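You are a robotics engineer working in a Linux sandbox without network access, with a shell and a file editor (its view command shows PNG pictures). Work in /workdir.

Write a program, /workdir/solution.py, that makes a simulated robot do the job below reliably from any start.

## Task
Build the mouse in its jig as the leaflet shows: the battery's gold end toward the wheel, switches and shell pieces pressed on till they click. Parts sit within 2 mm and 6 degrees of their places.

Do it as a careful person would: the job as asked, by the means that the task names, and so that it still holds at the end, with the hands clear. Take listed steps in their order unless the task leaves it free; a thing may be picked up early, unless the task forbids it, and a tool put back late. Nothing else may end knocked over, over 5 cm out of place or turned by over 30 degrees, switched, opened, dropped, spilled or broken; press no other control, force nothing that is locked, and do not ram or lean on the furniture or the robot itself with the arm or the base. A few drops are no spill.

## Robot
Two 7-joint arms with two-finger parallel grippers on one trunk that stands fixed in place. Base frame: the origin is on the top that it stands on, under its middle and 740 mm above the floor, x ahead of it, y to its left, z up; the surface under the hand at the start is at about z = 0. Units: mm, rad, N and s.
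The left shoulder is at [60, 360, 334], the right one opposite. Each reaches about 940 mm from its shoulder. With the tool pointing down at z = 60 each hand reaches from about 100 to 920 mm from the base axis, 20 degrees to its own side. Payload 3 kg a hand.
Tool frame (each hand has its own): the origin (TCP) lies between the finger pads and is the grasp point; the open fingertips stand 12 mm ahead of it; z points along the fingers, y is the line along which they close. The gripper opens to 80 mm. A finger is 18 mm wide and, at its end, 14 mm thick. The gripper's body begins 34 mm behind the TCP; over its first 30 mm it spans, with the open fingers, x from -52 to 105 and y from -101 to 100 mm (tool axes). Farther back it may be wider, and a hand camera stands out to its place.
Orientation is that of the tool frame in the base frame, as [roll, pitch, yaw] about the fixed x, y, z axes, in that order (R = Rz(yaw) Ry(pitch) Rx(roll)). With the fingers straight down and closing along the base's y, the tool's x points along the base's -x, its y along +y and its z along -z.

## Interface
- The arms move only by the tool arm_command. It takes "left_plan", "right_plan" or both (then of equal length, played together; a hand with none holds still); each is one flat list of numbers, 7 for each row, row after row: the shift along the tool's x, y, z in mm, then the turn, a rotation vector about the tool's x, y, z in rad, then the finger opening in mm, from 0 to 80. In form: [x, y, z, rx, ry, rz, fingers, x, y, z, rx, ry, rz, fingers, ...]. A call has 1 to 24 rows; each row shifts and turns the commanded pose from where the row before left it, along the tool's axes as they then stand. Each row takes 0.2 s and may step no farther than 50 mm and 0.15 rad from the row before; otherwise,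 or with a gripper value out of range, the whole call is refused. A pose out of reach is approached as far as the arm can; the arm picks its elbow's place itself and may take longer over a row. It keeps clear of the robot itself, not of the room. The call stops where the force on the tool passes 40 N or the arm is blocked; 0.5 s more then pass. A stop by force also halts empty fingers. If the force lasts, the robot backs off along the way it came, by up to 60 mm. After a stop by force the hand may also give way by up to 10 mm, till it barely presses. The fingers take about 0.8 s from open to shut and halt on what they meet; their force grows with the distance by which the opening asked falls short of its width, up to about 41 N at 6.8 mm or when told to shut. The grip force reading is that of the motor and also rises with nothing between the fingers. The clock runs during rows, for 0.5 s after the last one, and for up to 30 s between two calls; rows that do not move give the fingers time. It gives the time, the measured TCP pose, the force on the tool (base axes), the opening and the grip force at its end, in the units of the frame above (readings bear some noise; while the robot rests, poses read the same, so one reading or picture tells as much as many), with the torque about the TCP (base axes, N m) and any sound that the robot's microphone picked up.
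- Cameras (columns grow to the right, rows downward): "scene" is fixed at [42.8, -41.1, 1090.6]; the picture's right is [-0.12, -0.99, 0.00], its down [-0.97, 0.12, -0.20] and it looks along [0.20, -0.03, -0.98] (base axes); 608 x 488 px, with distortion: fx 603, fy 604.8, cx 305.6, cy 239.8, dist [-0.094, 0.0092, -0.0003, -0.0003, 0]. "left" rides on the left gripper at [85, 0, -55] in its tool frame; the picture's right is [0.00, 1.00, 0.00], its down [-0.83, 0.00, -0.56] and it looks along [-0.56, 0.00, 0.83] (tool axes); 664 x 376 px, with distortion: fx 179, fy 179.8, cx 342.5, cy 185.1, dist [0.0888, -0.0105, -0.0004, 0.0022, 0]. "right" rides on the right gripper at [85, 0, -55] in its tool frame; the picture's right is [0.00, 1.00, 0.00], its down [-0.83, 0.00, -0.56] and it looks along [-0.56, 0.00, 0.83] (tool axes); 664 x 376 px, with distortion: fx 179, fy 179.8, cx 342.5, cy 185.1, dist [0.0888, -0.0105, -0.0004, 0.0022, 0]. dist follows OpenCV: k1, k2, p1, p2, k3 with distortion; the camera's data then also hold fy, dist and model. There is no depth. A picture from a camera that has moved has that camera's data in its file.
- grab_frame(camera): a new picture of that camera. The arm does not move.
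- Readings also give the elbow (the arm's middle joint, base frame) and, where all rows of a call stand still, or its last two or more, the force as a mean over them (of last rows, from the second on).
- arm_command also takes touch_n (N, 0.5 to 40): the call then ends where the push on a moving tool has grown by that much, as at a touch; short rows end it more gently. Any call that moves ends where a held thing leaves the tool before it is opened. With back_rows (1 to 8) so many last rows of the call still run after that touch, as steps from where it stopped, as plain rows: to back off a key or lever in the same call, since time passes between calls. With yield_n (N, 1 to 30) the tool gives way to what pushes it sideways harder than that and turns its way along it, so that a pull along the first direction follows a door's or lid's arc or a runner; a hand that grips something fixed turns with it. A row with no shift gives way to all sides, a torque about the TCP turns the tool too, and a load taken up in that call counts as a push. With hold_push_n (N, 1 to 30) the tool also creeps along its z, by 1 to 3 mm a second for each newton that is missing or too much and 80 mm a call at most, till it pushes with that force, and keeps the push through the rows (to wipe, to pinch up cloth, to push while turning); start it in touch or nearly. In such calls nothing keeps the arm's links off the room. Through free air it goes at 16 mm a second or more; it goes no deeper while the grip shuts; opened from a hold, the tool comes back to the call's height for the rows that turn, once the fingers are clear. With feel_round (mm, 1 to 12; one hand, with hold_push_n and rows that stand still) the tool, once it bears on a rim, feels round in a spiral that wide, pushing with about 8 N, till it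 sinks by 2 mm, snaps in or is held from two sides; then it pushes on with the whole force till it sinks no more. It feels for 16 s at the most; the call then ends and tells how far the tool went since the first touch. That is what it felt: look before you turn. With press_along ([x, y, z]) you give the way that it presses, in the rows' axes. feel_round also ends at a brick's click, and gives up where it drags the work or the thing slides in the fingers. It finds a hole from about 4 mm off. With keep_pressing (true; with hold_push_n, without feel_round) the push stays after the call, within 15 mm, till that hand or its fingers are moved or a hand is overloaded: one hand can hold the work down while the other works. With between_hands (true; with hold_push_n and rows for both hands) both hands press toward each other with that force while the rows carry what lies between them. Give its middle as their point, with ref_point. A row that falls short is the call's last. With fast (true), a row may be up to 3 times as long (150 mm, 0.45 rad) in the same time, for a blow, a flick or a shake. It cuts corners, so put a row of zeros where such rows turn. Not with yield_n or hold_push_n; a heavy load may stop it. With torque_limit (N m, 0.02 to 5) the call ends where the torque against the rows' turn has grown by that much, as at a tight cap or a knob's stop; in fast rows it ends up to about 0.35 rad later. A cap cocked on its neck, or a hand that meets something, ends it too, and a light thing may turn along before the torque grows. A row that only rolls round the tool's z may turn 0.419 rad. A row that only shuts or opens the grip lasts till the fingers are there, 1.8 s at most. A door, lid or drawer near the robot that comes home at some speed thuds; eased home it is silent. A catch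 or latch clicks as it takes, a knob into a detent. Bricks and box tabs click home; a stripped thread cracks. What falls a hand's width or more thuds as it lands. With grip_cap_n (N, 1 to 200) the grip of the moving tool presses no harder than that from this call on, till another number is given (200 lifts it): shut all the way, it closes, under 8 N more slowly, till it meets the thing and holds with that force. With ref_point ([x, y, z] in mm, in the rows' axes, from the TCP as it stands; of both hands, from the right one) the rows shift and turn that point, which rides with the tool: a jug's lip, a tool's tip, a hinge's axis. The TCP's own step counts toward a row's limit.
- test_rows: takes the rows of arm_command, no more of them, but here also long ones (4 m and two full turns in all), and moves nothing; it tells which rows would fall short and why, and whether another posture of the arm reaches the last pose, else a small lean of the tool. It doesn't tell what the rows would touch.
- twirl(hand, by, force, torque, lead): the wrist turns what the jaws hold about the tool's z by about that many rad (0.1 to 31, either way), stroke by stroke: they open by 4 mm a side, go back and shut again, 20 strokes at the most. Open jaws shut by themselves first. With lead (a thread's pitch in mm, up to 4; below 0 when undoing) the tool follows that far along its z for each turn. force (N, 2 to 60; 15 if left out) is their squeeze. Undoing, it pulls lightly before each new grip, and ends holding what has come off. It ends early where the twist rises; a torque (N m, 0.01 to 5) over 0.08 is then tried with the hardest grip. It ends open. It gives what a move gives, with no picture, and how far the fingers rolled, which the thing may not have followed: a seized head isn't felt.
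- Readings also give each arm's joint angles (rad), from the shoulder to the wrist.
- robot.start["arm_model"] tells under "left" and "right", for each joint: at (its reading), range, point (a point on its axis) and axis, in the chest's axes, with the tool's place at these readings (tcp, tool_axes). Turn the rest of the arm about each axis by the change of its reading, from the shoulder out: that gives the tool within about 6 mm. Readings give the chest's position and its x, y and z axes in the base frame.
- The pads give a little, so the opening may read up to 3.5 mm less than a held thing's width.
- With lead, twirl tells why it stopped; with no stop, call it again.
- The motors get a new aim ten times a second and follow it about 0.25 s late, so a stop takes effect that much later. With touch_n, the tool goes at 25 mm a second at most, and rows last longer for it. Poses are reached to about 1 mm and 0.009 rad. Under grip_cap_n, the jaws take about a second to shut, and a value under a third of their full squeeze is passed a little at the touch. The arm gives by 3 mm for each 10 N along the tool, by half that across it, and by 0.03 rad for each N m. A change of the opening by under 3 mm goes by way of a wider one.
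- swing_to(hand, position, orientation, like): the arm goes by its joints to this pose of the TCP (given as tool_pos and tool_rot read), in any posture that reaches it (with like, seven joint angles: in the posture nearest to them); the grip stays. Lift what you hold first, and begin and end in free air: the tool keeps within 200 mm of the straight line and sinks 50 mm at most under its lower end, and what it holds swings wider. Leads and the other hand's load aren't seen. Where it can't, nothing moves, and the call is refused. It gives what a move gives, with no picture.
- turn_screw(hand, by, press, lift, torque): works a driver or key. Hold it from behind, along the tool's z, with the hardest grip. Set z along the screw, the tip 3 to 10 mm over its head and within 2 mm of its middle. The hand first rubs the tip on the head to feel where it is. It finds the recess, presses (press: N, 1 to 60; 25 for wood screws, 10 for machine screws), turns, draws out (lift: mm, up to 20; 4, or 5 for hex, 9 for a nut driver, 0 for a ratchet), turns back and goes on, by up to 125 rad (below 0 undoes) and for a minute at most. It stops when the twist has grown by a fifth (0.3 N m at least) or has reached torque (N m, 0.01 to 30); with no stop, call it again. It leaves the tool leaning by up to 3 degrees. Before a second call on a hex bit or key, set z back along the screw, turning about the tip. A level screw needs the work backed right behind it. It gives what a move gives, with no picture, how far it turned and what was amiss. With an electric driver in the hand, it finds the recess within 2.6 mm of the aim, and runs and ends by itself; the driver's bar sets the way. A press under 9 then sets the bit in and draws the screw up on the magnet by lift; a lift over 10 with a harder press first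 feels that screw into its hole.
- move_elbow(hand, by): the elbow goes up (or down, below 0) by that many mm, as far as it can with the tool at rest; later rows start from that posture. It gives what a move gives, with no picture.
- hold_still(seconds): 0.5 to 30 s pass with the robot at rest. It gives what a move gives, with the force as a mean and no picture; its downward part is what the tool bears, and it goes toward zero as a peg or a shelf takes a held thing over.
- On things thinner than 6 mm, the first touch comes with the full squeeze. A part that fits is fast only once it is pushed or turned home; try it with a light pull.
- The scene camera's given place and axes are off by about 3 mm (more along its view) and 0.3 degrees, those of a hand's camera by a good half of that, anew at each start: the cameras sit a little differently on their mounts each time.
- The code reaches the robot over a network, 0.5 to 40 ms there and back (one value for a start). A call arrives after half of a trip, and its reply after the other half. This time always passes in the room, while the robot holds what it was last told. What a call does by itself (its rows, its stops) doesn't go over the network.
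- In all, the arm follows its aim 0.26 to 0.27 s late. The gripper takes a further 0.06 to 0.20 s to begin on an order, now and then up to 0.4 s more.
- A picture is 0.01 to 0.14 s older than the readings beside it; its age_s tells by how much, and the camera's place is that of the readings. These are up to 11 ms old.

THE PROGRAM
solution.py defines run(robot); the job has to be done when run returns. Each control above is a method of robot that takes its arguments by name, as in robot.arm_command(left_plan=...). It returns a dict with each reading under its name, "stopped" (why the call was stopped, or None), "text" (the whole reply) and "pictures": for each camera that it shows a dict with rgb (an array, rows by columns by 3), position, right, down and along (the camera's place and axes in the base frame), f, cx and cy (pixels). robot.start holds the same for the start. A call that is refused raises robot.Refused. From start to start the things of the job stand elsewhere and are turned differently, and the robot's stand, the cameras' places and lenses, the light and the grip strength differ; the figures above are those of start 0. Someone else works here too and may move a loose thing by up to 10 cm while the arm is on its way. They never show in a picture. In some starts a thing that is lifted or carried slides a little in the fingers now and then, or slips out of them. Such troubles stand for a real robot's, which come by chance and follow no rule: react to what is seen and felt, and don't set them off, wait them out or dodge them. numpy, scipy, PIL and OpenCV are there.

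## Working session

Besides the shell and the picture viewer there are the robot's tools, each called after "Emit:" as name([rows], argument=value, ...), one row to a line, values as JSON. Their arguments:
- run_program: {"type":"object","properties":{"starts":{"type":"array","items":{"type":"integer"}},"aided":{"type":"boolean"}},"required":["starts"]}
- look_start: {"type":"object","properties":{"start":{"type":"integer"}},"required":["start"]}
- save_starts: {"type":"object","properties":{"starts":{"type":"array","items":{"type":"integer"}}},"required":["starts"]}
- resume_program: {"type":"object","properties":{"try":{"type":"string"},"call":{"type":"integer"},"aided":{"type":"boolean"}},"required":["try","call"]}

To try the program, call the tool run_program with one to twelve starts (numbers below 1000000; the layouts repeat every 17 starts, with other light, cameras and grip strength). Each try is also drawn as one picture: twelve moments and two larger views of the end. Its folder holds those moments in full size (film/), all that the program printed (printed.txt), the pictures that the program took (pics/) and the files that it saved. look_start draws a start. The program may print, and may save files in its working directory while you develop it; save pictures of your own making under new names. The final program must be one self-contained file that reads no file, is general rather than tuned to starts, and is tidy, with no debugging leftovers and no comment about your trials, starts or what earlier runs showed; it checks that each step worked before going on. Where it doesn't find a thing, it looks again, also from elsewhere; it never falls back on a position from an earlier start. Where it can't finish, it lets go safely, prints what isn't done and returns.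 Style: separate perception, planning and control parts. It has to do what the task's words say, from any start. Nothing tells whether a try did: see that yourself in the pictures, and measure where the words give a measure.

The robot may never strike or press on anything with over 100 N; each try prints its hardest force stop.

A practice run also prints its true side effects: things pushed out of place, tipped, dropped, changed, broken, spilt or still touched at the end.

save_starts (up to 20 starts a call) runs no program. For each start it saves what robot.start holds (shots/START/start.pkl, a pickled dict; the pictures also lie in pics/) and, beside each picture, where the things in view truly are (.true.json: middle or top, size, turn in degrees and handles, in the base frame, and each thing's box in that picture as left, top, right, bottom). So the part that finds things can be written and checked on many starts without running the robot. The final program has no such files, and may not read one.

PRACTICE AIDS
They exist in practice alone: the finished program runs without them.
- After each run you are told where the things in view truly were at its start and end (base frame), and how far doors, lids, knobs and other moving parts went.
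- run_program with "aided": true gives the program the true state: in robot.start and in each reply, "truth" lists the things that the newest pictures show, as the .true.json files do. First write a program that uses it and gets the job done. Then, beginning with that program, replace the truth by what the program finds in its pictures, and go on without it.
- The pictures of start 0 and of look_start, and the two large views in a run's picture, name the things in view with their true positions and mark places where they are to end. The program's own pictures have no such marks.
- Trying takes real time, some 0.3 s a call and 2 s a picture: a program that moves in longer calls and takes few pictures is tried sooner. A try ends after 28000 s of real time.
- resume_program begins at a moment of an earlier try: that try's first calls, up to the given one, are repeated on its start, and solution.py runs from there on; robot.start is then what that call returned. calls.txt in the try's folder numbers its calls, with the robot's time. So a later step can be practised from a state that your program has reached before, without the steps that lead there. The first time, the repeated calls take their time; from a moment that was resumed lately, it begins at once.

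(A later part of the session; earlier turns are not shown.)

```bash
cd /workdir && cat src/20_view.py src/22_calib.py
```

```text
# =============================================================================
# PERCEPTION: cameras, drawing shapes, and fitting them to pictures
# =============================================================================

def stated_pose(data):
    axes = np.column_stack([data["right"], data["down"], data["along"]])
    return pose(Rotation.from_matrix(axes).as_matrix(), data["position"])


COLOUR_AXES = np.float32([(0.33, 0.34, 0.33), (1, -1, 0), (0.5, 0.5, -1)])
BOARD_TINT = np.float32([0.165, 0.265])
TABLE_SHINE = 0.5
# Each colour's tint, and the least and most brightness that it has beside the work board's.
PALETTE = {DARK: (0, -0.035, -9, 0.15), GREY: (0.01, 0.01, -1, 1), STEEL: (0.02, 0, -1, 9),
           GREEN: (-0.52, 0.07, -9, 0.6), RED: (0.8, 0.45, -9, 9), ORANGE: (0.5, 0.85, -9, 9),
           TEAL: (-0.65, -0.36, -9, 9), BLUE: (-0.34, -0.67, -9, 9), GOLD: (0.225, 0.85, -9, 9),
           CREAM: (0.015, 0.015, -0.25, 9), CLEAR: (-0.07, -0.1, -0.35, 9)}


def tones(rgb):
    """Brightness, red against green and yellow against blue, all as logarithms."""
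    return np.log(np.maximum(rgb, 0) + 12) @ COLOUR_AXES.T


def ramp(values, zero, one):
    return np.clip((values - zero) / (one - zero), 0, 1)


def resemblance(tone, colour):
    """How well (0 to 1) tones suit a colour, in light, shade or gloss."""
    tint, (darkest, brightest) = np.float32(PALETTE[colour][:2]), PALETTE[colour][2:]
    depth = np.linalg.norm(tint)
    share = np.clip(tone[..., 1:] @ tint / depth ** 2, 0.5 if depth > 0.3 else 1, 1.6)
    spread = 0.05 + 0.13 * share * depth
    hue = ramp(np.linalg.norm(tone[..., 1:] - share[..., None] * tint, axis=-1), 2.5 * spread, spread)
    return (hue * ramp(tone[..., 0], darkest - 0.3, darkest) * ramp(tone[..., 0], brightest + 0.3, brightest)).astype(np.float32)


class Picture:
    """A camera's picture with the camera's pose (x right, y down, z along its view)."""

    def __init__(self, data, at):
        self.pose = at
        self.rgb = np.asarray(data["rgb"], np.float32)
        self.focal = np.array([data["f"], data.get("fy", data["f"])])
        self.middle = np.array([data["cx"], data["cy"]])
        self.distortion = data.get("dist", np.zeros(5))
        self.hands = data.get("hands", {})
        self.open = np.ones(self.rgb.shape[:2], np.float32)

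    def cast(self):
        """The brightness of the work board and the tint of the grey table in this picture."""
        tone = tones(cv2.resize(self.rgb, None, fx=0.2, fy=0.2, interpolation=cv2.INTER_AREA)).reshape(-1, 3)
        guesses = np.r_[tone - (0, *BOARD_TINT), tone - (TABLE_SHINE, 0, 0)]
        trust, cast = np.repeat([1, 0.05], len(tone)), np.array([4.7, 0, 0.07])
        for spread in (0.06, 0.05, 0.04, 0.03):
            weights = trust * np.exp(-np.square((guesses - cast) / (0.6, spread, spread)).sum(1)) + 1e-9
            cast = weights @ guesses / weights.sum()
        return np.float32(cast)

    def project(self, points):
        local = apply(inverse(self.pose), points)
        x, y = np.moveaxis(local[..., :2] / np.maximum(local[..., 2:], 1), -1, 0)
        k1, k2, p1, p2, k3 = self.distortion
        r2 = np.minimum(x * x + y * y, 5)
        gain = 1 + r2 * (k1 + r2 * (k2 + r2 * k3))
        skew = 2 * np.clip(p1 * y + p2 * x, -0.1, 0.1)
        return np.stack([x * (gain + skew) + p2 * r2, y * (gain + skew) + p1 * r2], -1) * self.focal + self.middle

    def sample(self, grid):
        """The colours seen toward a grid of points, and where they are seen at all."""
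        pixels = np.clip(self.project(grid), -9, 9999).astype(np.float32)
        return (cv2.remap(self.rgb, pixels, None, cv2.INTER_CUBIC, borderMode=cv2.BORDER_REPLICATE),
                cv2.remap(self.open, pixels, None, cv2.INTER_LINEAR) > 0.99)


def spread_out(counts):
    """For runs of the given lengths: each element's run, and its place in that run."""
    run = np.repeat(np.arange(len(counts)), counts)
    return run, np.arange(len(run)) - (np.cumsum(counts) - counts)[run]


def lookup(image, pixels):
    pixels = np.asarray(pixels, np.float32)
    flat = pixels.reshape(len(pixels), -1, 2)
    values = cv2.remap(image, flat, None, cv2.INTER_LINEAR) if len(flat) else np.zeros(0)
    return values.reshape(pixels.shape[:-1] + image.shape[2:])


@dataclass
class Outline:
    """Points on the visible edges of a shape, in the shape's frame and in a view."""
    points: np.ndarray
    pixels: np.ndarray
    across: np.ndarray
    lengths: np.ndarray
    outer: np.ndarray
    crease: np.ndarray
    ends: np.ndarray
    shares: np.ndarray
    faces: np.ndarray


class Lens:
    """An ideal camera that looks from `position` straight at `target`."""

    def __init__(self, position, target, radius, scale, right=X):
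        along = unit(target - position)
        self.pose = pose(tool_axes(along, np.cross(along, right)), position)
        self.scale, self.size = scale, int(2 * radius * scale) + 1
        self.focal = scale * np.linalg.norm(target - position)
        self.middle = (self.size - 1) / 2
        self.cover = np.zeros(self.size ** 2, np.int64)

    def pixels(self, local):
        return local[..., :2] / np.maximum(local[..., 2:], 1) * self.focal + self.middle

    def project(self, points):
        return self.pixels(apply(inverse(self.pose), points))

    def depths(self, shape, at):
        """For each pixel, the nearness of the shape (high bits) and the number of its triangle plus one."""
        relative = inverse(self.pose) @ at
        local, normals = apply(relative, shape.vertices), shape.normals @ relative[:3, :3].T
        levels = shape.levels + normals @ relative[:3, 3]
        front = np.flatnonzero((levels < -1e-3) & (local[shape.triangles, 2].min(1) > 5))
        corners = self.pixels(local)[shape.triangles[front]]
        corners = np.take_along_axis(corners, np.argsort(corners[..., 1], 1)[..., None], 1)
        top, bottom = np.clip(np.ceil(corners[:, ::2, 1]), 0, self.size).astype(int).T
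        run, row = spread_out(bottom - top)
        row += top[run]
        a, b, c = corners[run].transpose(1, 2, 0)

        def crossing(p, q):
            return p[0] + (q[0] - p[0]) * (row - p[1]) / np.maximum(q[1] - p[1], 1e-9)

        sides = np.sort([crossing(a, c), np.where(row < b[1], crossing(a, b), crossing(b, c))], 0)
        left, right = np.clip(np.ceil(sides), 0, self.size).astype(int)
        face = front[run]
        slope = normals[face] / levels[face, None] * (1e9 / self.focal)
        first = slope[:, 0] * (left - self.middle) + slope[:, 1] * (row - self.middle) + slope[:, 2] * self.focal
        span, column = spread_out(right - left)
        nearness = (first[span] + slope[span, 0] * column).astype(np.int64)
        result = np.zeros(self.size ** 2, np.int64)
        np.maximum.at(result, (row * self.size + left)[span] + column, nearness << 16 | face[span] + 1)
        return result

    def hide_behind(self, shape, at):
        self.cover = np.maximum(self.cover, self.depths(shape, at) >> 16 << 16)

    def draw(self, shape, at):
        """The number of the shape's triangle seen in each pixel, or -1."""
        return ((np.maximum(self.cover, self.depths(shape, at)) & 0xFFFF) - 1).reshape(self.size, self.size)

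    def outline(self, shape, at, spacing=0.7):
        faces = self.draw(shape, at)
        relative = inverse(self.pose) @ at
        ends, pairs, sharp = shape.edges
        facing = (shape.normals @ inverse(relative)[:3, 3] > shape.levels)[pairs].sum(1)
        ends = ends[(facing == 1) | (sharp & (facing == 2))]
        tips = self.pixels(apply(relative, shape.vertices))[ends]
        along = tips[:, 1] - tips[:, 0]
        lengths = np.minimum(np.linalg.norm(along, axis=1) / self.scale, 150)
        counts = np.ceil(lengths / spacing).astype(int)
        edge, place = spread_out(counts)
        shares = ((place + 0.5) / counts[edge])[:, None]
        points = shape.vertices[ends[edge, 0]] * (1 - shares) + shape.vertices[ends[edge, 1]] * shares
        pixels = self.pixels(apply(relative, points))
        across = unit(along[edge, ::-1] * (1, -1))
        beside = np.clip(np.round(pixels + np.array([-1.1, 1.1])[:, None, None] * across), 0, self.size - 1)
        seen = faces[beside[..., 1].astype(int), beside[..., 0].astype(int)]
        touching = (seen >= 0) & (np.abs((shape.normals[seen] * points).sum(-1) - shape.levels[seen]) < 0.35)
        crease = touching.all(0) & (shape.colours[seen[0]] == shape.colours[seen[1]])
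        flat = crease & ((shape.normals[seen[0]] * shape.normals[seen[1]]).sum(1) > 0.85)
        keep = touching.any(0) & ~flat & (np.abs(pixels - self.middle).max(1) < self.middle - 2)
        across[seen[0] < 0] *= -1
        columns = points, pixels, across, (lengths / np.maximum(counts, 1))[edge], (seen < 0).any(0), crease, ends[edge], shares
        return Outline(*(column[keep] for column in columns), faces)


def edge_measures(gx, gy, cosine, sine):
    """The strength (0 to 1) of an edge across a direction, and how truly it lies across that."""
    normal = np.sqrt(np.square(gx * cosine + gy * sine) @ np.ones(3, np.float32))
    askew = np.square(gx * sine - gy * cosine) @ np.ones(3, np.float32)
    return normal / (normal + 0.04), normal ** 2 / (normal ** 2 + 4 * askew + 1e-9)


class View(Lens):
    """The part of a picture round one point, free of distortion, with its colour gradients."""

    def __init__(self, picture, target, radius, frame=np.eye(4), finest=5.0):
        camera = inverse(frame) @ picture.pose
        depth = max(apply(inverse(camera), target)[2], 20)
        self.sharpness = picture.focal[0] / depth
        super().__init__(camera[:3, 3], target, radius, np.clip(1.5 * self.sharpness, 2.0, finest), camera[:3, 0])
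        steps = (np.arange(self.size) - self.middle) / self.scale
        grid = np.dstack([*np.meshgrid(steps, steps), np.full((self.size, self.size), self.focal / self.scale)])
        self.rgb, seen = picture.sample(apply(frame @ self.pose, grid))
        self.seen = cv2.erode(seen.astype(np.float32), np.ones((5, 5)))
        grain = self.scale / self.sharpness
        channels = cv2.GaussianBlur(self.rgb @ COLOUR_AXES.T, (0, 0), 0.5 * grain)
        light = cv2.GaussianBlur(channels[..., 0], (0, 0), 5 * grain) + 25
        gain = (self.seen * grain / light)[..., None]
        self.gradient = [cv2.Scharr(channels, -1, *order, scale=1 / 32) * gain for order in ((1, 0), (0, 1))]
        self.inset = 1.2 * grain
        self.tone = tones(cv2.GaussianBlur(self.rgb, (0, 0), 0.5 * grain)) - picture.cast
        self.resemblance = functools.cache(functools.partial(resemblance, self.tone))

    def blind(self):
        """Where the middle of the view is hidden or outside the picture."""
        return (self.seen < 0.5) | ((self.cover >> 16).reshape(self.seen.shape) > 1e9 * self.scale / self.focal)

    def likeness(self, kind):
        return np.maximum(np.max([self.resemblance(c) for c in np.unique(kind.shape.colours)], 0), kind.mirrors)

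    def edge_strength(self, outline, offsets):
        """How strong an edge (0 to 1) runs parallel to the outline at these offsets (mm) across it."""
        across = outline.across[:, None].astype(np.float32)
        pixels = outline.pixels[:, None] + across * (offsets[:, None] * self.scale)
        return edge_measures(*(lookup(g, pixels) for g in self.gradient), across[..., :1], across[..., 1:])

    def match(self, outline, reach):
        """For each outline point: how far off (mm) the likeliest edge within reach lies, and its weight."""
        reach = max(reach, 1.3 / self.sharpness)
        count = int(np.ceil(reach * self.scale * 1.5))
        offsets = np.linspace(-reach, reach, 2 * count + 1)
        strength, parallel = self.edge_strength(outline, offsets)
        before, middle, after = strength[:, :-2], strength[:, 1:-1], strength[:, 2:]
        merit = (middle >= before) * (middle > after) * middle ** 2 * parallel[:, 1:-1]
        best = np.arange(len(merit)), (merit * np.exp(-1.2 * (offsets[1:-1] / reach) ** 2)).argmax(1)
        nudge = (after[best] - before[best]) / np.maximum(2 * (2 * middle[best] - before[best] - after[best]), 1e-6)
        weights = merit[best] * outline.lengths * np.where(outline.crease, 0.5, 1)
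        return offsets[1:-1][best[1]] + np.clip(nudge, -0.5, 0.5) * reach / count, weights
def small_motion(six):
    return pose(turn(six[3:]), six[:3])


def flat_grid(centre, half_width, half_length, scale):
    xs, ys = (np.arange(-int(half * scale), int(half * scale) + 1) / scale for half in (half_width, half_length))
    return np.dstack([*np.meshgrid(xs, ys), np.zeros((len(ys), len(xs)))]) + centre


def find_pin(picture, guess, reach=8, scale=5):
    """The middle of the pale top of a jig pin near `guess`, or None."""
    grid = flat_grid(guess, reach + PIN_RADIUS + 2, reach + PIN_RADIUS + 2, scale)
    rgb, seen = picture.sample(grid)
    rim = np.linalg.norm(flat_grid(0, PIN_RADIUS + 1.6, PIN_RADIUS + 1.6, scale), axis=2) - PIN_RADIUS
    kernel = -rim * np.exp(-(rim / 0.6) ** 2)
    kernel /= np.where(kernel > 0, kernel[kernel > 0].sum(), -kernel[kernel < 0].sum())
    paleness = cv2.GaussianBlur(rgb @ np.float32([-0.6, 0.3, 1.3]), (0, 0), 1.2)
    response = cv2.matchTemplate(paleness, kernel.astype(np.float32), cv2.TM_CCORR)
    column, row = np.add(cv2.minMaxLoc(response[1:-1, 1:-1])[3], 1)
    size = len(kernel)
    if response[row, column] < 12 or not seen[row:row + size, column:column + size].all():
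        return None
    lines = response[row, column - 1:column + 2], response[row - 1:row + 2, column]
    nudge = [np.clip((c - a) / (2 * (2 * b - a - c) + 1e-9), -0.5, 0.5) / scale for a, b, c in lines]
    return grid[row + size // 2, column + size // 2] + (*nudge, 0)


class HandCamera:
    """Where a hand's camera truly sits, and how its stated place errs."""

    def __init__(self):
        self.error = np.eye(4)
        self.bias = np.zeros(6)

    @property
    def mount(self):
        return CAMERA_MOUNT @ self.error

    def unbiased(self, data):
        stated = stated_pose(data)
        return pose(turn(-self.bias[3:]) @ stated[:3, :3], stated[:3, 3] - self.bias[:3])

    def picture(self, data):
        return Picture(data, self.unbiased(data) @ self.error)

    def calibrate(self, shots, jig):
        """Learns the errors from pictures of the jig's pins; gives the jig's pose and how many sightings agree."""
        self.bias = np.mean([np.r_[difference(stated_pose(data), data["tool"] @ CAMERA_MOUNT)] for data in shots], 0)
        state, sightings = np.zeros(12), []
        stiffness = np.repeat([0.02, 10, 0.01, 3, 1000, 1], [3, 3, 2, 1, 2, 1])

        def misses(values):
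            error, pins = small_motion(values[:6]), apply(jig @ small_motion(values[6:]), PINS)
            return np.array([100 * (unit(apply(inverse(camera @ error), pins[i])) - ray)
                             for camera, i, ray in sightings])

        for reach in (9, 3):
            self.error, sightings = small_motion(state[:6]), []
            for data in shots:
                picture = self.picture(data)
                for i, guess in enumerate(apply(jig @ small_motion(state[6:]), PINS)):
                    pin = find_pin(picture, guess, reach) if np.linalg.norm(guess - picture.pose[:3, 3]) < 230 else None
                    if pin is not None:
                        sightings.append((self.unbiased(data), i, unit(apply(inverse(picture.pose), pin))))
            if len(sightings) < 8:
                return jig, 0
            for scale in (1.5, 0.15):
                state = least_squares(lambda values: np.r_[misses(values).ravel(), values * stiffness], state,
                                      loss="cauchy", f_scale=scale, x_scale="jac").x
        self.error = small_motion(state[:6])
        return jig @ small_motion(state[6:]), int((np.linalg.norm(misses(state), axis=1) < 0.35).sum())
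```

```bash
cd /workdir && cat src/24_fit.py src/40_kin.py
```

```text
def sphere_points(count):
    z = np.linspace(1, -1, 2 * count + 1)[1::2]
    angles = np.arange(count) * np.pi * (3 - np.sqrt(5))
    return np.c_[np.sqrt(1 - z * z) * np.cos(angles), np.sqrt(1 - z * z) * np.sin(angles), z]


ASPECTS = sphere_points(260)
EDGE_DIRECTIONS = 16
CHANCE = 0.08


@functools.cache
def template(shape, aspect, count=72):
    """Points spread over the edges that show from one side, the edges' directions there, and their length."""
    side = ASPECTS[aspect]
    lens = Lens(shape.centre + 115 * side, shape.centre, 1.2 * shape.radius + 2, 3.0, np.cross(side, Z + 0.01))
    outline = lens.outline(shape, np.eye(4))
    total = np.cumsum(outline.lengths * np.where(outline.crease, 0.4, 1))
    chosen = np.searchsorted(total, (np.arange(count) + 0.5) * total[-1] / count)
    tangents = unit(np.diff(shape.vertices[outline.ends[chosen]], axis=1)[:, 0])
    sense = ((tangents @ lens.pose[:3, :2])[:, ::-1] * (1, -1) * outline.across[chosen]).sum(1)
    return outline.points[chosen], tangents * np.where(sense < 0, -1, 1)[:, None], total[-1]


def edge_maps(view, kind, slack):
    """For each outward direction, how well an edge of the part would suit each pixel."""
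    angles = np.arange(EDGE_DIRECTIONS) * 2 * np.pi / EDGE_DIRECTIONS
    likeness, (gx, gy), maps = view.likeness(kind), view.gradient, []
    disc = cv2.getStructuringElement(cv2.MORPH_ELLIPSE, (2 * max(1, round(slack * view.scale)) + 1,) * 2)
    for c, s in zip(np.cos(angles).tolist(), np.sin(angles).tolist()):
        strength, parallel = edge_measures(gx, gy, c, s)
        inside = cv2.warpAffine(likeness, np.array([(1, 0, c * view.inset), (0, 1, s * view.inset)]), likeness.shape)
        merit = cv2.blur(cv2.dilate(strength * parallel * inside, disc), (3, 3))
        maps.append(np.where(view.blind, 2 * CHANCE, merit))
    return np.array(maps, np.float32)


def search(kind, views, poses, shifts, slack, keep):
    """The few best among all the poses, each tried with all the shifts."""
    shape, poses = kind.shape, np.asarray(poses)
    centres = poses[:, :3, :3] @ shape.centre + poses[:, :3, 3]
    scores = np.zeros((len(poses), len(shifts)), np.float32)
    for view in views:
        offsets = np.round(view.project(centres.mean(0) + shifts) - view.project(centres.mean(0))).astype(np.int32)
        border = int(np.abs(offsets).max()) + 1
        maps = np.pad(edge_maps(view, kind, slack), ((0, 0), (border, border), (border, border)), constant_values=CHANCE)
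        size = maps.shape[1]
        aspects = (np.einsum("ni,nij->nj", view.pose[:3, 3] - centres, poses[:, :3, :3]) @ ASPECTS.T).argmax(1)
        for aspect in np.unique(aspects):
            points, tangents, length = template(shape, aspect)
            group = np.flatnonzero(aspects == aspect)
            pixels, further = (view.project(apply_each(poses[group], p)) for p in (points, points + 0.1 * tangents))
            outward = np.arctan2(*np.moveaxis((further - pixels) * (-1, 1), -1, 0))
            layers = np.round(outward * EDGE_DIRECTIONS / (2 * np.pi)).astype(int) % EDGE_DIRECTIONS
            places = (np.clip(np.round(pixels), 0, view.size - 1).astype(int) + border) @ (1, size) + layers * size ** 2
            for i, place in zip(group, places):
                scores[i] += length * (maps.take(place[:, None] + offsets @ (1, size)).mean(0) - 2 * CHANCE)
    found = []
    for i in np.argsort(-scores.max(1))[:12 * keep]:
        at = shifted(poses[i], shifts[scores[i].argmax()])
        if len(found) < keep and not any(mismatch(kind, at, other) < 2.5 * slack for other in found):
            found.append(at)
    return found


def twin_nearest(kind, at, target):
    """Of the poses that look like `at`, the one nearest to the target."""
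    twins = at @ np.array(kind.symmetries)
    at = twins[np.einsum("nij,ij->n", twins[:, :3, :3], target[:3, :3]).argmax()]
    if kind.round_about is not None:
        at = at @ pose(turn(kind.round_about * turn_vector(at[:3, :3].T @ target[:3, :3])))
    return at


def mismatch(kind, a, b):
    """How far apart the part's farthest points are in two poses."""
    vertices = kind.shape.vertices
    return np.linalg.norm(apply(twin_nearest(kind, a, b), vertices) - apply(b, vertices), axis=1).max()


LOOSE = np.array([5, 5, 5, 0.3, 0.3, 0.3])


def refine(shape, views, at, reaches=(1.5, 1.0, 0.7, 0.5, 0.5), leeway=LOOSE, expected=None):
    """Moves the pose till the shape's edges lie on those in the views; `leeway` ties it to the expected pose."""
    expected = at if expected is None else expected
    for reach in reaches:
        centre = apply(at, shape.centre)
        stiffness = np.diag(0.05 / np.square(leeway))
        pull = stiffness @ np.r_[apply(expected, shape.centre) - centre, difference(expected, at)[1]]
        for view in views:
            outline = view.outline(shape, at)
            if not len(outline.points):
                continue
            misses, weights = view.match(outline, reach)
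            weights = weights / (1 + (misses / (0.4 * reach)) ** 2) * min(view.sharpness / 2, 1) ** 2
            points = apply(at, outline.points)
            local = apply(inverse(view.pose), points)
            normals = np.c_[outline.across, -(outline.across * local[:, :2]).sum(1) / local[:, 2]]
            normals = normals * (view.focal / view.scale / local[:, 2:]) @ view.pose[:3, :3].T
            jacobian = np.c_[normals, np.cross(points - centre, normals)]
            stiffness += jacobian.T @ (jacobian * weights[:, None])
            pull += jacobian.T @ (weights * misses)
        step = np.linalg.solve(stiffness, pull)
        at = shifted(turned_about(at, step[3:], centre), step[:3])
    return at


@dataclass(eq=False)
class Find:
    """A part's pose as seen. `evidence` grows with the length of edge it explains; `quality` is that per length."""
    kind: Kind
    pose: np.ndarray
    evidence: float = 0.0
    quality: float = 0.0

    @property
    def centre(self):
        return apply(self.pose, self.kind.shape.centre)


def judge(kind, views, at):
    evidence = length = 0
    for view in views:
        outline = view.outline(kind.shape, at)
        if not len(outline.points):
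            continue
        likeness = view.likeness(kind)
        strength, parallel = view.edge_strength(outline, np.array([-0.25, 0, 0.25]))
        inside = lookup(likeness, outline.pixels - outline.across * view.inset)
        weights = outline.lengths * np.where(outline.crease, 0.4, 1) * lookup(view.seen, outline.pixels)
        evidence += weights @ ((strength * parallel).max(1) * inside - CHANCE)
        colours = np.r_[kind.shape.colours, -1][outline.faces]
        for colour in np.unique(kind.shape.colours):
            body = cv2.erode(np.float32(colours == colour), np.ones((5, 5))) * view.seen
            evidence -= 0.1 * (1 - kind.mirrors) ** 2 * (body * (1 - view.resemblance(colour))).sum() / view.scale ** 2
        length += weights.sum()
    return Find(kind, at, evidence / len(views), evidence / (length + 10))


def best_fit(kind, views, guesses, leeway=LOOSE):
    finds = [judge(kind, views, refine(kind.shape, views, at, (1.6, 1.0, 0.7), leeway)) for at in guesses]
    finds = sorted(finds, key=lambda find: -find.evidence)[:2]
    finds = [judge(kind, views, refine(kind.shape, views, find.pose, (1.0, 0.7, 0.5, 0.5), leeway)) for find in finds]
    return max(finds, key=lambda find: find.evidence)


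def views_of(pictures, centre, radius, holder=None, things=()):
    """Views of a point, given in the base frame or in the holder's tool frame, with what hides it."""
    views = []
    for picture in pictures:
        frame = picture.hands[holder][1] if holder else np.eye(4)
        view = View(picture, centre, radius, frame)
        for shape, at in [*picture.hands.values(), *things]:
            view.hide_behind(shape, inverse(frame) @ at)
        views.append(view)
    return views


def lattice(step, *reaches):
    """Points within an ellipsoid round the origin."""
    axes = [np.arange(-int(reach / step), int(reach / step) + 1) * step for reach in reaches]
    points = np.stack(np.meshgrid(*axes), -1).reshape(-1, 3)
    return points[np.linalg.norm(points / np.maximum(reaches, 1e-6), axis=1) < 1.05]


def distinct_ups(kind, ups):
    """Leaves out the directions that the part's symmetry makes alike."""
    kept = []
    for up in ups:
        if kind.round_about is not None:
            along = up @ kind.round_about
            up = along * kind.round_about + np.sqrt(max(1 - along ** 2, 0)) * (X if kind.round_about[2] else Z)
        if all((np.array(kind.symmetries)[:, :3, :3] @ up @ other).max() < 0.99 for other in kept):
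            kept.append(up)
    return kept


def lying(kind, up, heading, ground):
    """The pose in which the part rests over a point on the ground, with its direction `up` pointing up."""
    rotation = turn(Z * heading) @ tool_axes(up, Y if abs(up[1]) < 0.9 else X).T
    lowest = (kind.shape.vertices @ up).min()
    return pose(rotation, ground - rotation @ kind.shape.centre * (1, 1, 0) - lowest * Z)


def find_lying(kind, pictures, ground, reach, things, any_way=False):
    """The part's pose near a point on the ground: at rest there, or else leaning in any way."""
    views = views_of(pictures, ground + Z * 0.45 * kind.shape.radius, 1.25 * kind.shape.radius + reach, things=things)
    slack = max(0.6, kind.shape.radius / 25)
    ups = distinct_ups(kind, ASPECTS if any_way else kind.rests + kind.shape.rests)
    poses = [lying(kind, up, heading, ground) for up in ups for heading in np.arange(0, 2 * np.pi, np.pi / 20)]
    shifts = lattice(1.6 * slack, reach, reach, 0)
    if any_way:
        shifts = lattice(2 * slack, reach, reach, 9)
        shifts = shifts[shifts[:, 2] > -3]
    return best_fit(kind, views, search(kind, views, poses, shifts, slack, 14 if any_way else 6))


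def find_near(kind, pictures, expected, things, holder=None, reach=(4, 4, 4), sway=(0.2, 0.2, 0.2), leeway=LOOSE):
    """The part's pose near the expected one, in the base frame or in the holder's tool frame."""
    centre = apply(expected, kind.shape.centre)
    views = views_of(pictures, centre, 1.15 * kind.shape.radius + max(reach), holder, things)
    slack = max(0.6, kind.shape.radius / 30)
    poses = [turned_about(expected, twist, centre) for twist in lattice(0.1, *sway)]
    guesses = search(kind, views, poses, lattice(1.6 * slack, *reach), slack, 4)
    find = best_fit(kind, views, [expected] + guesses, leeway)
    find.pose = twin_nearest(kind, find.pose, expected)
    return find
# =============================================================================
# PLANNING: postures of the arms and ways between them
# =============================================================================

HAND_BALLS = np.array([(0, y, -66, 40) for y in (-72, -36, 0, 36, 72)]
                      + [(85, 0, -55, 24), (50, 0, -70, 15), (-38, 0, -58, 25), (0, -40, -15, 22), (0, 40, -15, 22),
                         (0, 0, -125, 58), (0, 0, -175, 55), (0, 0, -215, 55)], float)
WRIST_BALLS = 3
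EASY_RANGE = np.array([(-2.2, 2.2), (-1.1, 1.6), (-1.25, 1.25), (0.6, 3), (-2.5, 2.5), (-0.35, 3), (-4, 4)])
LOOSE_TOP = 48.0


class Kinematics:
    """One arm as a chain of joints; all methods take many postures at once."""

    def __init__(self, model, chest):
        self.rest = np.array(model["at"])
        self.low, self.high = np.clip(np.array(model["range"]) + (0.04, -0.04), *EASY_RANGE.T[..., None]).T
        self.points = np.array(model["point"]) + chest
        self.axes = unit(model["axis"])
        self.tool = pose(np.array(model["tool_axes"]).T, np.array(model["tcp"]) + chest)
        self.cross = np.array([np.cross(np.eye(3), a) for a in self.axes])
        self.shoulder = self.points[0]
        self.radii = np.r_[HAND_BALLS[:, 3], 72, 62, 62, 80, 72, 68, 68]

    def forward(self, joints):
        """Tool poses, and the points and directions of the joints' axes."""
        joints = np.atleast_2d(joints)
        frame = np.tile(np.eye(4), (len(joints), 1, 1))
        points, axes = [], []
        for i, angle in enumerate((joints - self.rest).T):
            points.append(frame[:, :3, :3] @ self.points[i] + frame[:, :3, 3])
            axes.append(frame[:, :3, :3] @ self.axes[i])
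            step = np.tile(np.eye(4), (len(joints), 1, 1))
            angle, k = angle[:, None, None], self.cross[i]
            step[:, :3, :3] += np.sin(angle) * k + (1 - np.cos(angle)) * (k @ k)
            step[:, :3, 3] = self.points[i] - step[:, :3, :3] @ self.points[i]
            frame = frame @ step
        return frame @ self.tool, np.stack(points, 1), np.stack(axes, 1)

    def margin(self, joints):
        return np.minimum(joints - self.low, self.high - joints)

    def solve(self, targets, seeds, rounds=45, relax=True):
        """Joint angles for the target poses, and which of them are reached."""
        joints = np.array(seeds, float)
        targets = np.broadcast_to(targets, (len(joints), 4, 4))
        for step in range(rounds + 1):
            tool, points, axes = self.forward(joints)
            miss = np.c_[(targets[:, :3, 3] - tool[:, :3, 3]) / 300,
                         turn_vector(targets[:, :3, :3] @ tool[:, :3, :3].transpose(0, 2, 1))]
            if step == rounds:
                break
            jacobian = np.concatenate([np.cross(axes, tool[:, None, :3, 3] - points) / 300, axes], 2)
            ease = np.clip(self.margin(joints) / 0.25, 0.08, 1)[..., None] * jacobian
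            undo = ease @ np.linalg.inv(jacobian.transpose(0, 2, 1) @ ease + 3e-4 * np.eye(6))
            drift = np.zeros_like(joints)
            if relax and step < rounds - 8:
                drift = 0.25 * (np.exp((self.low - joints) / 0.25) - np.exp((joints - self.high) / 0.25))
                drift[:, 2] -= 0.04 * joints[:, 2]
            rest = miss - np.einsum("nj,njk->nk", drift, jacobian)
            change = drift + np.einsum("njk,nk->nj", undo, rest)
            change *= np.minimum(1, 0.45 / np.maximum(np.abs(change).max(1, keepdims=True), 1e-9))
            joints = np.clip(joints + change, self.low + 0.02, self.high - 0.02)
        return joints, np.linalg.norm(miss, axis=1) < 1.5e-3

    def seeds(self, target):
        """Postures with the elbow up from which to look for a way to the target."""
        reach = target[:3, 3] - 200 * target[:3, 2] - self.shoulder
        bearing = np.arctan2(reach[1], reach[0]) * self.axes[0, 2]
        return np.array([(bearing, -0.2, 0, 2.4, forearm, 0.9, roll)
                         for forearm, roll in ((0, -2.7), (0, -0.8), (0, 1.1), (1.5, -2.2), (1.5, 0.6),
                                               (-1.5, -2.2), (-1.5, 0.6))])

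    def balls(self, joints):
        """Centres of balls that cover the hand, the wrist, the forearm and the upper arm."""
        tool, points, _ = self.forward(joints)
        hand = apply_each(tool, HAND_BALLS[:, :3])
        shoulder, upper, elbow, wrist = (points[:, i] for i in (1, 2, 3, 4))
        links = [wrist, 0.7 * wrist + 0.3 * elbow, 0.35 * wrist + 0.65 * elbow, elbow,
                 0.85 * upper + 0.15 * shoulder, 0.55 * upper + 0.45 * shoulder, 0.25 * upper + 0.75 * shoulder]
        return np.concatenate([hand, np.stack(links, 1)], 1)

    def strain(self, joints):
        return np.exp(-self.margin(joints) / 0.15).sum(-1) + 0.3 * np.abs(joints[..., 2]) + 0.08 * joints[..., 4] ** 2


class Room:
    """What stands fixed: the walls, the trunk, the arms' feet and the leaflet behind the work board."""

    def __init__(self, shoulders):
        self.shoulders = shoulders
        self.leaflet_foot = pose(None, (470, 15, 0))

    def distance(self, points):
        x, y, z = np.moveaxis(apply(inverse(self.leaflet_foot), points), -1, 0)
        leaflet = np.maximum.reduce([0.566 * z - 0.824 * x, z - 268, np.abs(y) - 265])
        drum = np.maximum(np.hypot(points[..., 0], points[..., 1]) - 55, points[..., 2] - 95)
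        gaps = [leaflet, 190 - x, y + 635, drum, box_distance(points, (-110, -28, 86), (82, 28, 116)),
                segment_distance(points, (0, 0, 110), (-230, 0, 900)) - 28]
        for sx, sy, sz in self.shoulders:
            inner = sy - np.sign(sy) * 150
            gaps.append(segment_distance(points, (sx, sy, 0), (sx, sy, sz)) - 72)
            gaps.append(box_distance(points, (sx - 92, min(inner, sy), 0), (sx + 92, max(inner, sy), 18)))
            gaps.append(segment_distance(points, (sx, sy, 55), (sx, 0.45 * inner + 0.55 * sy, 35)) - 76)
        return np.minimum.reduce(gaps)


class Reach:
    """Chooses postures for an arm, and ways between postures, that touch nothing."""

    def __init__(self, kinematics, room):
        self.kin, self.room = kinematics, room
        self.random = np.random.default_rng(0)

    def clearance(self, joints, others=None, hand=True):
        """The least gap to the room and to the other arm's balls."""
        first = 0 if hand else len(HAND_BALLS) - WRIST_BALLS
        balls, radii = self.kin.balls(joints)[:, first:], self.kin.radii[first:]
        gaps = np.minimum(self.room.distance(balls[:, :-2]), balls[:, :-2, 2] - LOOSE_TOP) - radii[:-2]
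        gap = gaps.min(1)
        if others is not None:
            between = np.linalg.norm(balls[:, :, None] - others, axis=-1) - radii[:, None] - self.kin.radii
            gap = np.minimum(gap, between.min((1, 2)))
        return gap

    def postures(self, chains, others=None, near=None):
        """For each chain of nearby tool poses, the easiest postures along it and their strain (inf: none)."""
        chains = np.array(chains)
        seeds = np.array([self.kin.seeds(chain[0]) for chain in chains])
        count = seeds.shape[1]
        joints, track, cost = seeds.reshape(-1, 7), [], 0
        for i in range(chains.shape[1]):
            joints, reached = self.kin.solve(np.repeat(chains[:, i], count, 0), joints, 12 if i else 45, relax=not i)
            gap = self.clearance(joints, others, hand=False)
            fine = reached & (gap > 3)
            if i:
                fine &= np.abs(joints - track[-1]).max(1) < 1.0
            cost = np.maximum(cost, np.where(fine, self.kin.strain(joints) + np.exp(-np.maximum(gap, 0) / 15), np.inf))
            track.append(joints)
        if near is not None:
            cost = cost + 0.02 * np.abs(joints - near).sum(1)
        best = cost.reshape(-1, count).argmin(1) + count * np.arange(len(chains))
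        return np.stack(track, 1)[best], cost[best]

    def way_is_free(self, a, b, others):
        share = np.linspace(0, 1, 25)
        joints = a + share[:, None] * (b - a)
        gaps = self.clearance(joints, others)
        needed = np.minimum(20, np.minimum(gaps[0] + 40 * share, gaps[-1] + 40 * (1 - share)) - 3)
        tool = self.kin.forward(joints)[0][:, :3, 3]
        return bool((gaps >= needed).all() and tool[:, 2].min() > 0.88 * min(tool[0, 2], tool[-1, 2])
                    and segment_distance(tool, tool[0], tool[-1] + 1e-3).max() < 170)

    def way(self, a, b, others):
        """Postures to swing through, ending with b, or None."""
        if self.way_is_free(a, b, others):
            return [b]
        ends = [[a], [b]]
        for attempt in range(150):
            spread = 0.1 + 0.004 * attempt
            via = a + self.random.uniform(0.1, 0.9) * (b - a) + self.random.normal(0, spread, 7)
            via[1] -= self.random.uniform(0, 0.6)
            via = np.clip(via, self.kin.low + 0.1, self.kin.high - 0.1)
            if self.clearance(via, others)[0] < 20:
                continue
            free = self.way_is_free(a, via, others), self.way_is_free(via, b, others)
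            if all(free):
                return [via, b]
            for side in (0, 1):
                if free[side] and len(ends[side]) < 8:
                    ends[side].append(via)
        for first, second in itertools.product(ends[0][1:], ends[1][1:]):
            if self.way_is_free(first, second, others):
                return [first, second, b]
        return None
```

```bash
cd /workdir && cat src/42_grasp.py src/44_plan.py
```

```text
@dataclass
class Grasps:
    """Tool poses in a part's frame, with the part's width between the pads and a cost for each."""
    poses: np.ndarray
    widths: np.ndarray
    costs: np.ndarray

    def __getitem__(self, chosen):
        return Grasps(self.poses[chosen], self.widths[chosen], self.costs[chosen])


@functools.cache
def grasps_of(kind):
    found = []
    for point, span, cost in kind.holds:
        axes = tool_axes(np.cross(span, np.cross(span, Z)), span)
        local = apply(inverse(pose(axes, point)), kind.shape.skin)
        reach = np.linalg.norm(span) / 2 + 1.5
        core = local[(np.hypot(local[:, 0], local[:, 2]) < 2 + reach / 6) & (np.abs(local[:, 1]) < reach), 1]
        width, middle = np.ptp(core), (core.min() + core.max()) / 2
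        local[:, 1] -= middle
        for angle, depth, aside in itertools.product(np.arange(24) * np.pi / 12, (0, 4, 8, 9.5), (0, -5.5, 5.5)):
            offset = pose(turn(Y * angle)) @ pose(None, (-aside, 0, -depth))
            x, y, z = apply(inverse(offset), local).T
            beyond = np.abs(y) - width / 2
            if ((np.abs(x) < 9.7) & (z < TIP + 0.5) & (beyond > 0.9) & (beyond < 19)).any() or z.min() < -30:
                continue
            on_pad = (np.abs(x) < 8.5) & (z < TIP) & (z > -5) & (np.abs(beyond) < 0.8)
            patches = [np.c_[x, z][on_pad & (side * y > 0)] for side in (-1, 1)]
            if min(map(len, patches)) == 0:
                continue
            spread = max(np.sqrt(patch.var(0).sum()) for patch in patches)
            bite = min(TIP - patch[:, 1].min() for patch in patches)
            price = cost + 1.5 / (1 + spread) + 1.5 * np.exp(-bite / 2.5) + 0.04 * abs(aside)
            found += [(pose(axes, point + axes[:, 1] * middle) @ offset @ flip, width, price) for flip in spins(Z, 2)]
    return Grasps(*map(np.array, zip(*found)))


def thinned(points, spacing):
    return points[np.unique(np.round(points / spacing), axis=0, return_index=True)[1]]


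def gaps_to_boxes(x, y, z, boxes):
    """For each row of points, the least distance to any of the boxes."""
    least = np.inf
    for middle, half in zip(np.float32(boxes.mean(1)), np.float32(np.ptp(boxes, axis=1) / 2)):
        squares = sum(np.square(np.maximum(np.abs(v - m) - h, 0)) for v, m, h in zip((x, y, z), middle, half))
        least = np.minimum(least, squares.min(1, initial=1e6))
    return np.sqrt(least)


def gaps_to_points(tools, openings, points, fingers):
    """For each tool pose, how far its fingers, or else its body, stay from the points."""
    gaps, points = [np.zeros(0)], np.float32(points).T
    for first in range(0, len(tools), 32):
        batch = np.float32(np.linalg.inv(tools[first:first + 32]))
        x, y, z = (batch[:, :3, :3] @ points + batch[:, :3, 3:]).transpose(1, 0, 2)
        if fingers:
            y = np.abs(y) - np.float32(openings[first:first + 32, None] / 2)
        gaps.append(gaps_to_boxes(x, y, z, FINGER_BOXES if fingers else BODY_BOXES))
    return np.concatenate(gaps)


def gaps_between_hands(relative, opening, other_opening):
    """For each pose of the other tool in this tool's frame, the gap between the hands' fingers and between the rest."""
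    theirs = relative[:, :3, :3].transpose(0, 2, 1)
    mine = np.broadcast_to(np.eye(3), theirs.shape)
    axes = np.concatenate([mine, theirs, unit(np.cross(mine[:, :, None], theirs[:, None]).reshape(-1, 9, 3) + 1e-6)], 1)
    local = axes @ relative[:, :3, :3]
    a, b = hand_boxes(opening), hand_boxes(other_opening)
    middles = np.float32(axes @ a.mean(1).T)[..., None], np.float32(local @ b.mean(1).T + axes @ relative[:, :3, 3:])[:, :, None]
    halves = np.float32(np.abs(axes) @ np.ptp(a, axis=1).T)[..., None], np.float32(np.abs(local) @ np.ptp(b, axis=1).T)[:, :, None]
    gaps = (np.abs(middles[0] - middles[1]) - halves[0] / 2 - halves[1] / 2).max(1)
    count = 2 * len(FINGER_BOXES)
    return gaps[:, :count, :count].min((1, 2)), np.minimum(gaps[:, count:].min((1, 2)), gaps[:, :, count:].min((1, 2)))


def crowding(finger_gaps, body_gaps):
    """The cost of passing near things; infinite where there is no room."""
    cost = 2 * np.exp(-np.maximum(finger_gaps, 0) / 0.8) + 2 * np.exp(-np.maximum(body_gaps, 0) / 4)
    return np.where((finger_gaps > 0.4) & (body_gaps > 2), cost, np.inf)


class Bench:
    """What is known to stand on the table."""

    def __init__(self, room):
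        self.room = room
        self.jig = None
        self.loose = []
        self.fitted = {}

    def set_jig(self, jig):
        self.jig = jig
        self.room.leaflet_foot = jig @ LEAFLET_FOOT

    def things(self, without=()):
        parts = [(find.kind.shape, find.pose) for find in [*self.loose, *self.fitted.values()] if find not in without]
        return [(BASE, self.jig), (HOLDERS, self.jig)] + parts

    def level(self, points):
        """The height of the board or the table under the points."""
        local = apply(inverse(self.jig), points)[..., :2]
        return self.jig[2, 3] + np.where(box_distance(local, BOARD_LOW[:2], BOARD_HIGH[:2]) < 0, 0, BOARD_LOW[2])

    def ground_gap(self, points):
        local = apply(inverse(self.jig), points)
        return np.minimum.reduce([box_distance(local, BOARD_LOW, BOARD_HIGH), local[..., 2] - BOARD_LOW[2],
                                  self.room.distance(points)])

    def finger_height(self, tools, openings):
        marks = FINGER_MARKS + np.sign(FINGER_MARKS) * Y * np.reshape(openings, (-1, 1, 1)) / 2
        return self.ground_gap(apply_each(tools, marks)).min(1)

    def crowding(self, tools, openings, without=()):
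        """The cost of having a hand at each of these poses, which lie near one another. Fingers may brush the ground."""
        openings = np.broadcast_to(openings, len(tools))
        gaps = np.full((2, len(tools)), -1.0)
        alive = np.flatnonzero(tools[:, 2, 2] < -0.3)
        gaps[0, alive] = self.finger_height(tools[alive], openings[alive]) + 1.0
        alive = alive[gaps[0, alive] > 0]
        gaps[1, alive] = self.ground_gap(apply_each(tools[alive], BODY_MARKS)).min(1)
        alive = alive[gaps[1, alive] > 0]
        if len(alive):
            points = np.concatenate([apply(at, shape.skin) for shape, at in self.things(without)])
            distances = cKDTree(tools[alive, :3, 3]).query(points)[0]
            near = points[distances < openings.max() / 2 + 36]
            gaps[0, alive] = np.minimum(gaps[0, alive], gaps_to_points(tools[alive], openings[alive], near, True))
            alive = alive[gaps[0, alive] > 0]
            far = thinned(points[distances < 160], 4)
            gaps[1, alive] = np.minimum(gaps[1, alive], gaps_to_points(tools[alive], None, far, False) - 2)
        return crowding(*gaps)
CARRY_HEIGHT = 110.0
RELEASE = 4.0
PASSING_COST = 2.0
DEAD_END = 12.0


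@dataclass(eq=False)
class Approach:
    """How an arm comes to a tool pose: it swings to `posture`, then goes straight along `path`."""
    arm: object
    posture: np.ndarray
    path: list
    cost: float
    width: float = 0.0
    opening: float = 0.0
    grasp: np.ndarray = None


def backed(tool, distance):
    return shifted(tool, -distance * tool[:3, 2])


def raised(tool, height=CARRY_HEIGHT):
    return shifted(tool, Z * max(height - tool[2, 3], 0))


def way_to_grasp(tool):
    return [raised(backed(tool, 40)), backed(tool, 40), tool]


def way_to_seat(tool):
    return [raised(tool), shifted(tool, 30 * Z), tool]


def leaning(tools):
    return 2.5 * (1 + tools[..., 2, 2])


def cheapest(options):
    best = min(options, key=lambda option: option.cost, default=None)
    return best if best and np.isfinite(best.cost) else None


def least(costs, count):
    order = np.argsort(costs)[:count]
    return order[np.isfinite(costs[order])]


class Planner:
    """Chooses grasps, passes between the hands, and places to look from."""

    def __init__(self, bench, arms):
        self.bench, self.arms = bench, arms
        self.random = np.random.default_rng(1)
        self.seat_grasps = functools.cache(self.seat_grasps)

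    @staticmethod
    def approaches(arm, paths, costs, others=None):
        if not len(paths):
            return []
        postures, strains = arm.reach.postures([path[::-1] for path in paths], others, arm.joints)
        return [Approach(arm, track[-1], path, cost + strain)
                for track, path, cost, strain in zip(postures, paths, costs, strains)]

    def hand_clearance(self, tools):
        """How far the hand stays from the room and from a safe height over all loose parts."""
        balls = apply_each(tools, HAND_BALLS[:, :3])
        return (np.minimum(self.bench.room.distance(balls), balls[..., 2] - LOOSE_TOP) - HAND_BALLS[:, 3]).min(1)

    def seat_grasps(self, step):
        """For each arm, the grasps with which it can set the part in its place."""
        grasps, twins = grasps_of(step.kind), np.array(step.kind.symmetries)
        tools = (self.bench.jig @ shifted(step.goal, Z * step.drop) @ twins[:, None] @ grasps.poses).reshape(-1, 4, 4)
        number = np.tile(np.arange(len(grasps.costs)), len(twins))
        costs = self.bench.crowding(tools, grasps.widths[number] + RELEASE, self.bench.loose)
        costs += grasps.costs[number] + leaning(tools)
        chosen, result = least(costs, 90), {}
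        for arm in self.arms:
            best = np.full(len(grasps.costs), np.inf)
            options = self.approaches(arm, [way_to_seat(tool) for tool in tools[chosen]], costs[chosen])
            np.minimum.at(best, number[chosen], [option.cost for option in options])
            result[arm] = Grasps(grasps.poses, grasps.widths, best)
        return result

    def pick_options(self, find):
        """All free ways to grasp a loose part: tool poses, numbers of the grasps, openings and costs."""
        grasps, twins = grasps_of(find.kind), np.array(find.kind.symmetries)
        tools = (find.pose @ twins[:, None] @ grasps.poses).reshape(-1, 4, 4)
        number = np.tile(np.arange(len(grasps.costs)), len(twins))
        openings = grasps.widths[number] + RELEASE
        costs = self.bench.crowding(tools, openings, [find]) + 0.4
        free = np.flatnonzero(np.isfinite(costs))
        wide = self.bench.crowding(tools[free], openings[free] + RELEASE, [find])
        openings[free] += RELEASE * (wide < costs[free])
        costs = np.minimum(wide, costs[free]) + grasps.costs[number[free]] + 0.6 * leaning(tools[free])
        return tools[free], number[free], openings[free], costs

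    def picks(self, arm, find, options, extra, count):
        tools, number, openings, costs = options
        grasps, chosen = grasps_of(find.kind), least(costs + extra, count)
        found = self.approaches(arm, [way_to_grasp(tool) for tool in tools[chosen]], (costs + extra)[chosen])
        for approach, i in zip(found, chosen):
            approach.width, approach.opening = grasps.widths[number[i]], openings[i]
            approach.grasp = inverse(find.pose) @ tools[i]
        return [approach for approach in found if np.isfinite(approach.cost)]

    def pick(self, find, step):
        """The best way to pick a part up so that it can be seated, at once or by the other hand."""
        options, seats = self.pick_options(find), self.seat_grasps(step)
        found = [pick for arm in self.arms for pick in self.picks(arm, find, options, seats[arm].costs[options[1]], 30)]
        if not found or cheapest(found).cost > 5:
            grasps, numbers = grasps_of(find.kind), list(dict.fromkeys(options[1][np.argsort(options[3])]))
            for arm in self.arms:
                onward = np.full(len(grasps.costs), DEAD_END)
                for i in numbers[:260]:
                    onward[i] = self.takings(arm, grasps.poses[i], grasps.widths[i], step).costs.min(initial=DEAD_END)
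                found += self.picks(arm, find, options, PASSING_COST + onward[options[1]], 40)
        return cheapest(found)

    def takings(self, giver, grasp, width, step):
        """The grasps with which the other hand can take a held part over and then seat it."""
        seats, twins = self.seat_grasps(step)[giver.other], np.array(step.kind.symmetries)
        seats = seats[least(seats.costs, max(8, 80 // len(twins)))]
        poses = (twins[:, None] @ seats.poses).reshape(-1, 4, 4)
        widths, costs = np.tile(seats.widths, len(twins)), np.tile(seats.costs, len(twins))
        for taken in np.unique(widths):
            fingers, rest = gaps_between_hands(inverse(grasp) @ poses[widths == taken], width + RELEASE, taken + 1.5 * RELEASE)
            costs[widths == taken] += crowding(fingers - 0.4, rest)
        return Grasps(poses, widths, costs)

    def seating(self, arm, held, step):
        """How the arm brings a part that it holds to where it may be let go."""
        goal = self.bench.jig @ shifted(step.goal, Z * step.drop)
        tools = goal @ np.array(step.kind.symmetries) @ inverse(held)
        costs = self.bench.crowding(tools, arm.width + RELEASE) + leaning(tools)
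        chosen = least(costs, 12)
        return cheapest(self.approaches(arm, [way_to_seat(tool) for tool in tools[chosen]], costs[chosen]))

    def meeting(self, giver, held, step):
        """Where the hands meet to pass a part on: the giver's approach and the taker's, or None."""
        takings, taker = self.takings(giver, inverse(held), giver.width, step), giver.other
        for i in least(takings.costs, 6):
            parts = np.tile(np.eye(4), (4000, 1, 1))
            parts[:, :3, :3] = Rotation.random(len(parts), self.random).as_matrix()
            places = self.random.uniform((70, 20, 75), (130, 140, 150), (len(parts), 3))
            places[::2, 0] *= -1
            parts[:, :3, 3] = apply(self.bench.jig, places)
            tools, costs = {giver: parts @ inverse(held), taker: parts @ takings.poses[i]}, 0.006 * places[:, 2]
            for arm, tool in tools.items():
                room = np.minimum(self.hand_clearance(tool), self.hand_clearance(tool @ pose(None, -100 * Z)))
                easy = unit((0.25, -np.sign(arm.kin.shoulder[1]), -1))
                costs += np.where(room > 15, 1 - tool[:, :3, 2] @ easy, np.inf)
            chosen = least(costs, 40)
            pairs = zip(*(self.approaches(arm, [[backed(t, 100), backed(t, 40), t] for t in tool[chosen]], costs[chosen] / 4)
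                          for arm, tool in tools.items()))
            for give, take in sorted(pairs, key=lambda pair: pair[0].cost + pair[1].cost):
                if give.cost + take.cost < 4:
                    take.width, take.opening, take.grasp = takings.widths[i], takings.widths[i] + 1.5 * RELEASE, takings.poses[i]
                    return give, take
        return None

    def viewpoint(self, arms, target, distance, merit):
        """How to bring a camera to look at the target; `merit` gives a cost for each direction from the target."""
        directions = ASPECTS[ASPECTS[:, 2] > 0.2]
        prices = merit(directions)
        cameras = np.array([pose(tool_axes(-d, np.cross(d, Z)), target + distance * d) for d in directions])
        aims = np.array([pose(turn(X * up) @ turn(Y * aside)) for up, aside in ((-0.3, 0), (-0.3, 0.55), (-0.3, -0.55), (0.05, 0))])
        tools = (cameras[:, None, None] @ np.array(spins(Z, 12))[:, None] @ aims @ inverse(CAMERA_MOUNT)).reshape(-1, 4, 4)
        costs = np.repeat(prices, 12 * len(aims)) + np.tile([0, 0.1, 0.1, 0.15], 12 * len(cameras)) + 0.2 * leaning(tools)
        costs[self.hand_clearance(tools) < 14] = np.inf
        found = []
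        for arm in arms:
            own = costs + 0.1 * np.linalg.norm(turn_vector(tools[:, :3, :3] @ arm.pose[:3, :3].T), axis=1)
            chosen = least(own, 900)
            gaps = gaps_between_hands(inverse(arm.other.pose) @ tools[chosen], arm.other.width + 20, arm.width)
            chosen = chosen[np.minimum(*gaps) > 15]
            for batch in (chosen[:16], chosen[16:200:4], chosen[200::10]):
                paths = [[backed(tool, 50), tool] for tool in tools[batch]]
                best = cheapest(self.approaches(arm, paths, own[batch], arm.other.balls))
                if best:
                    found.append(best)
                    if best.cost < own[batch[-1]] + 0.6:
                        break
        return cheapest(found)
```

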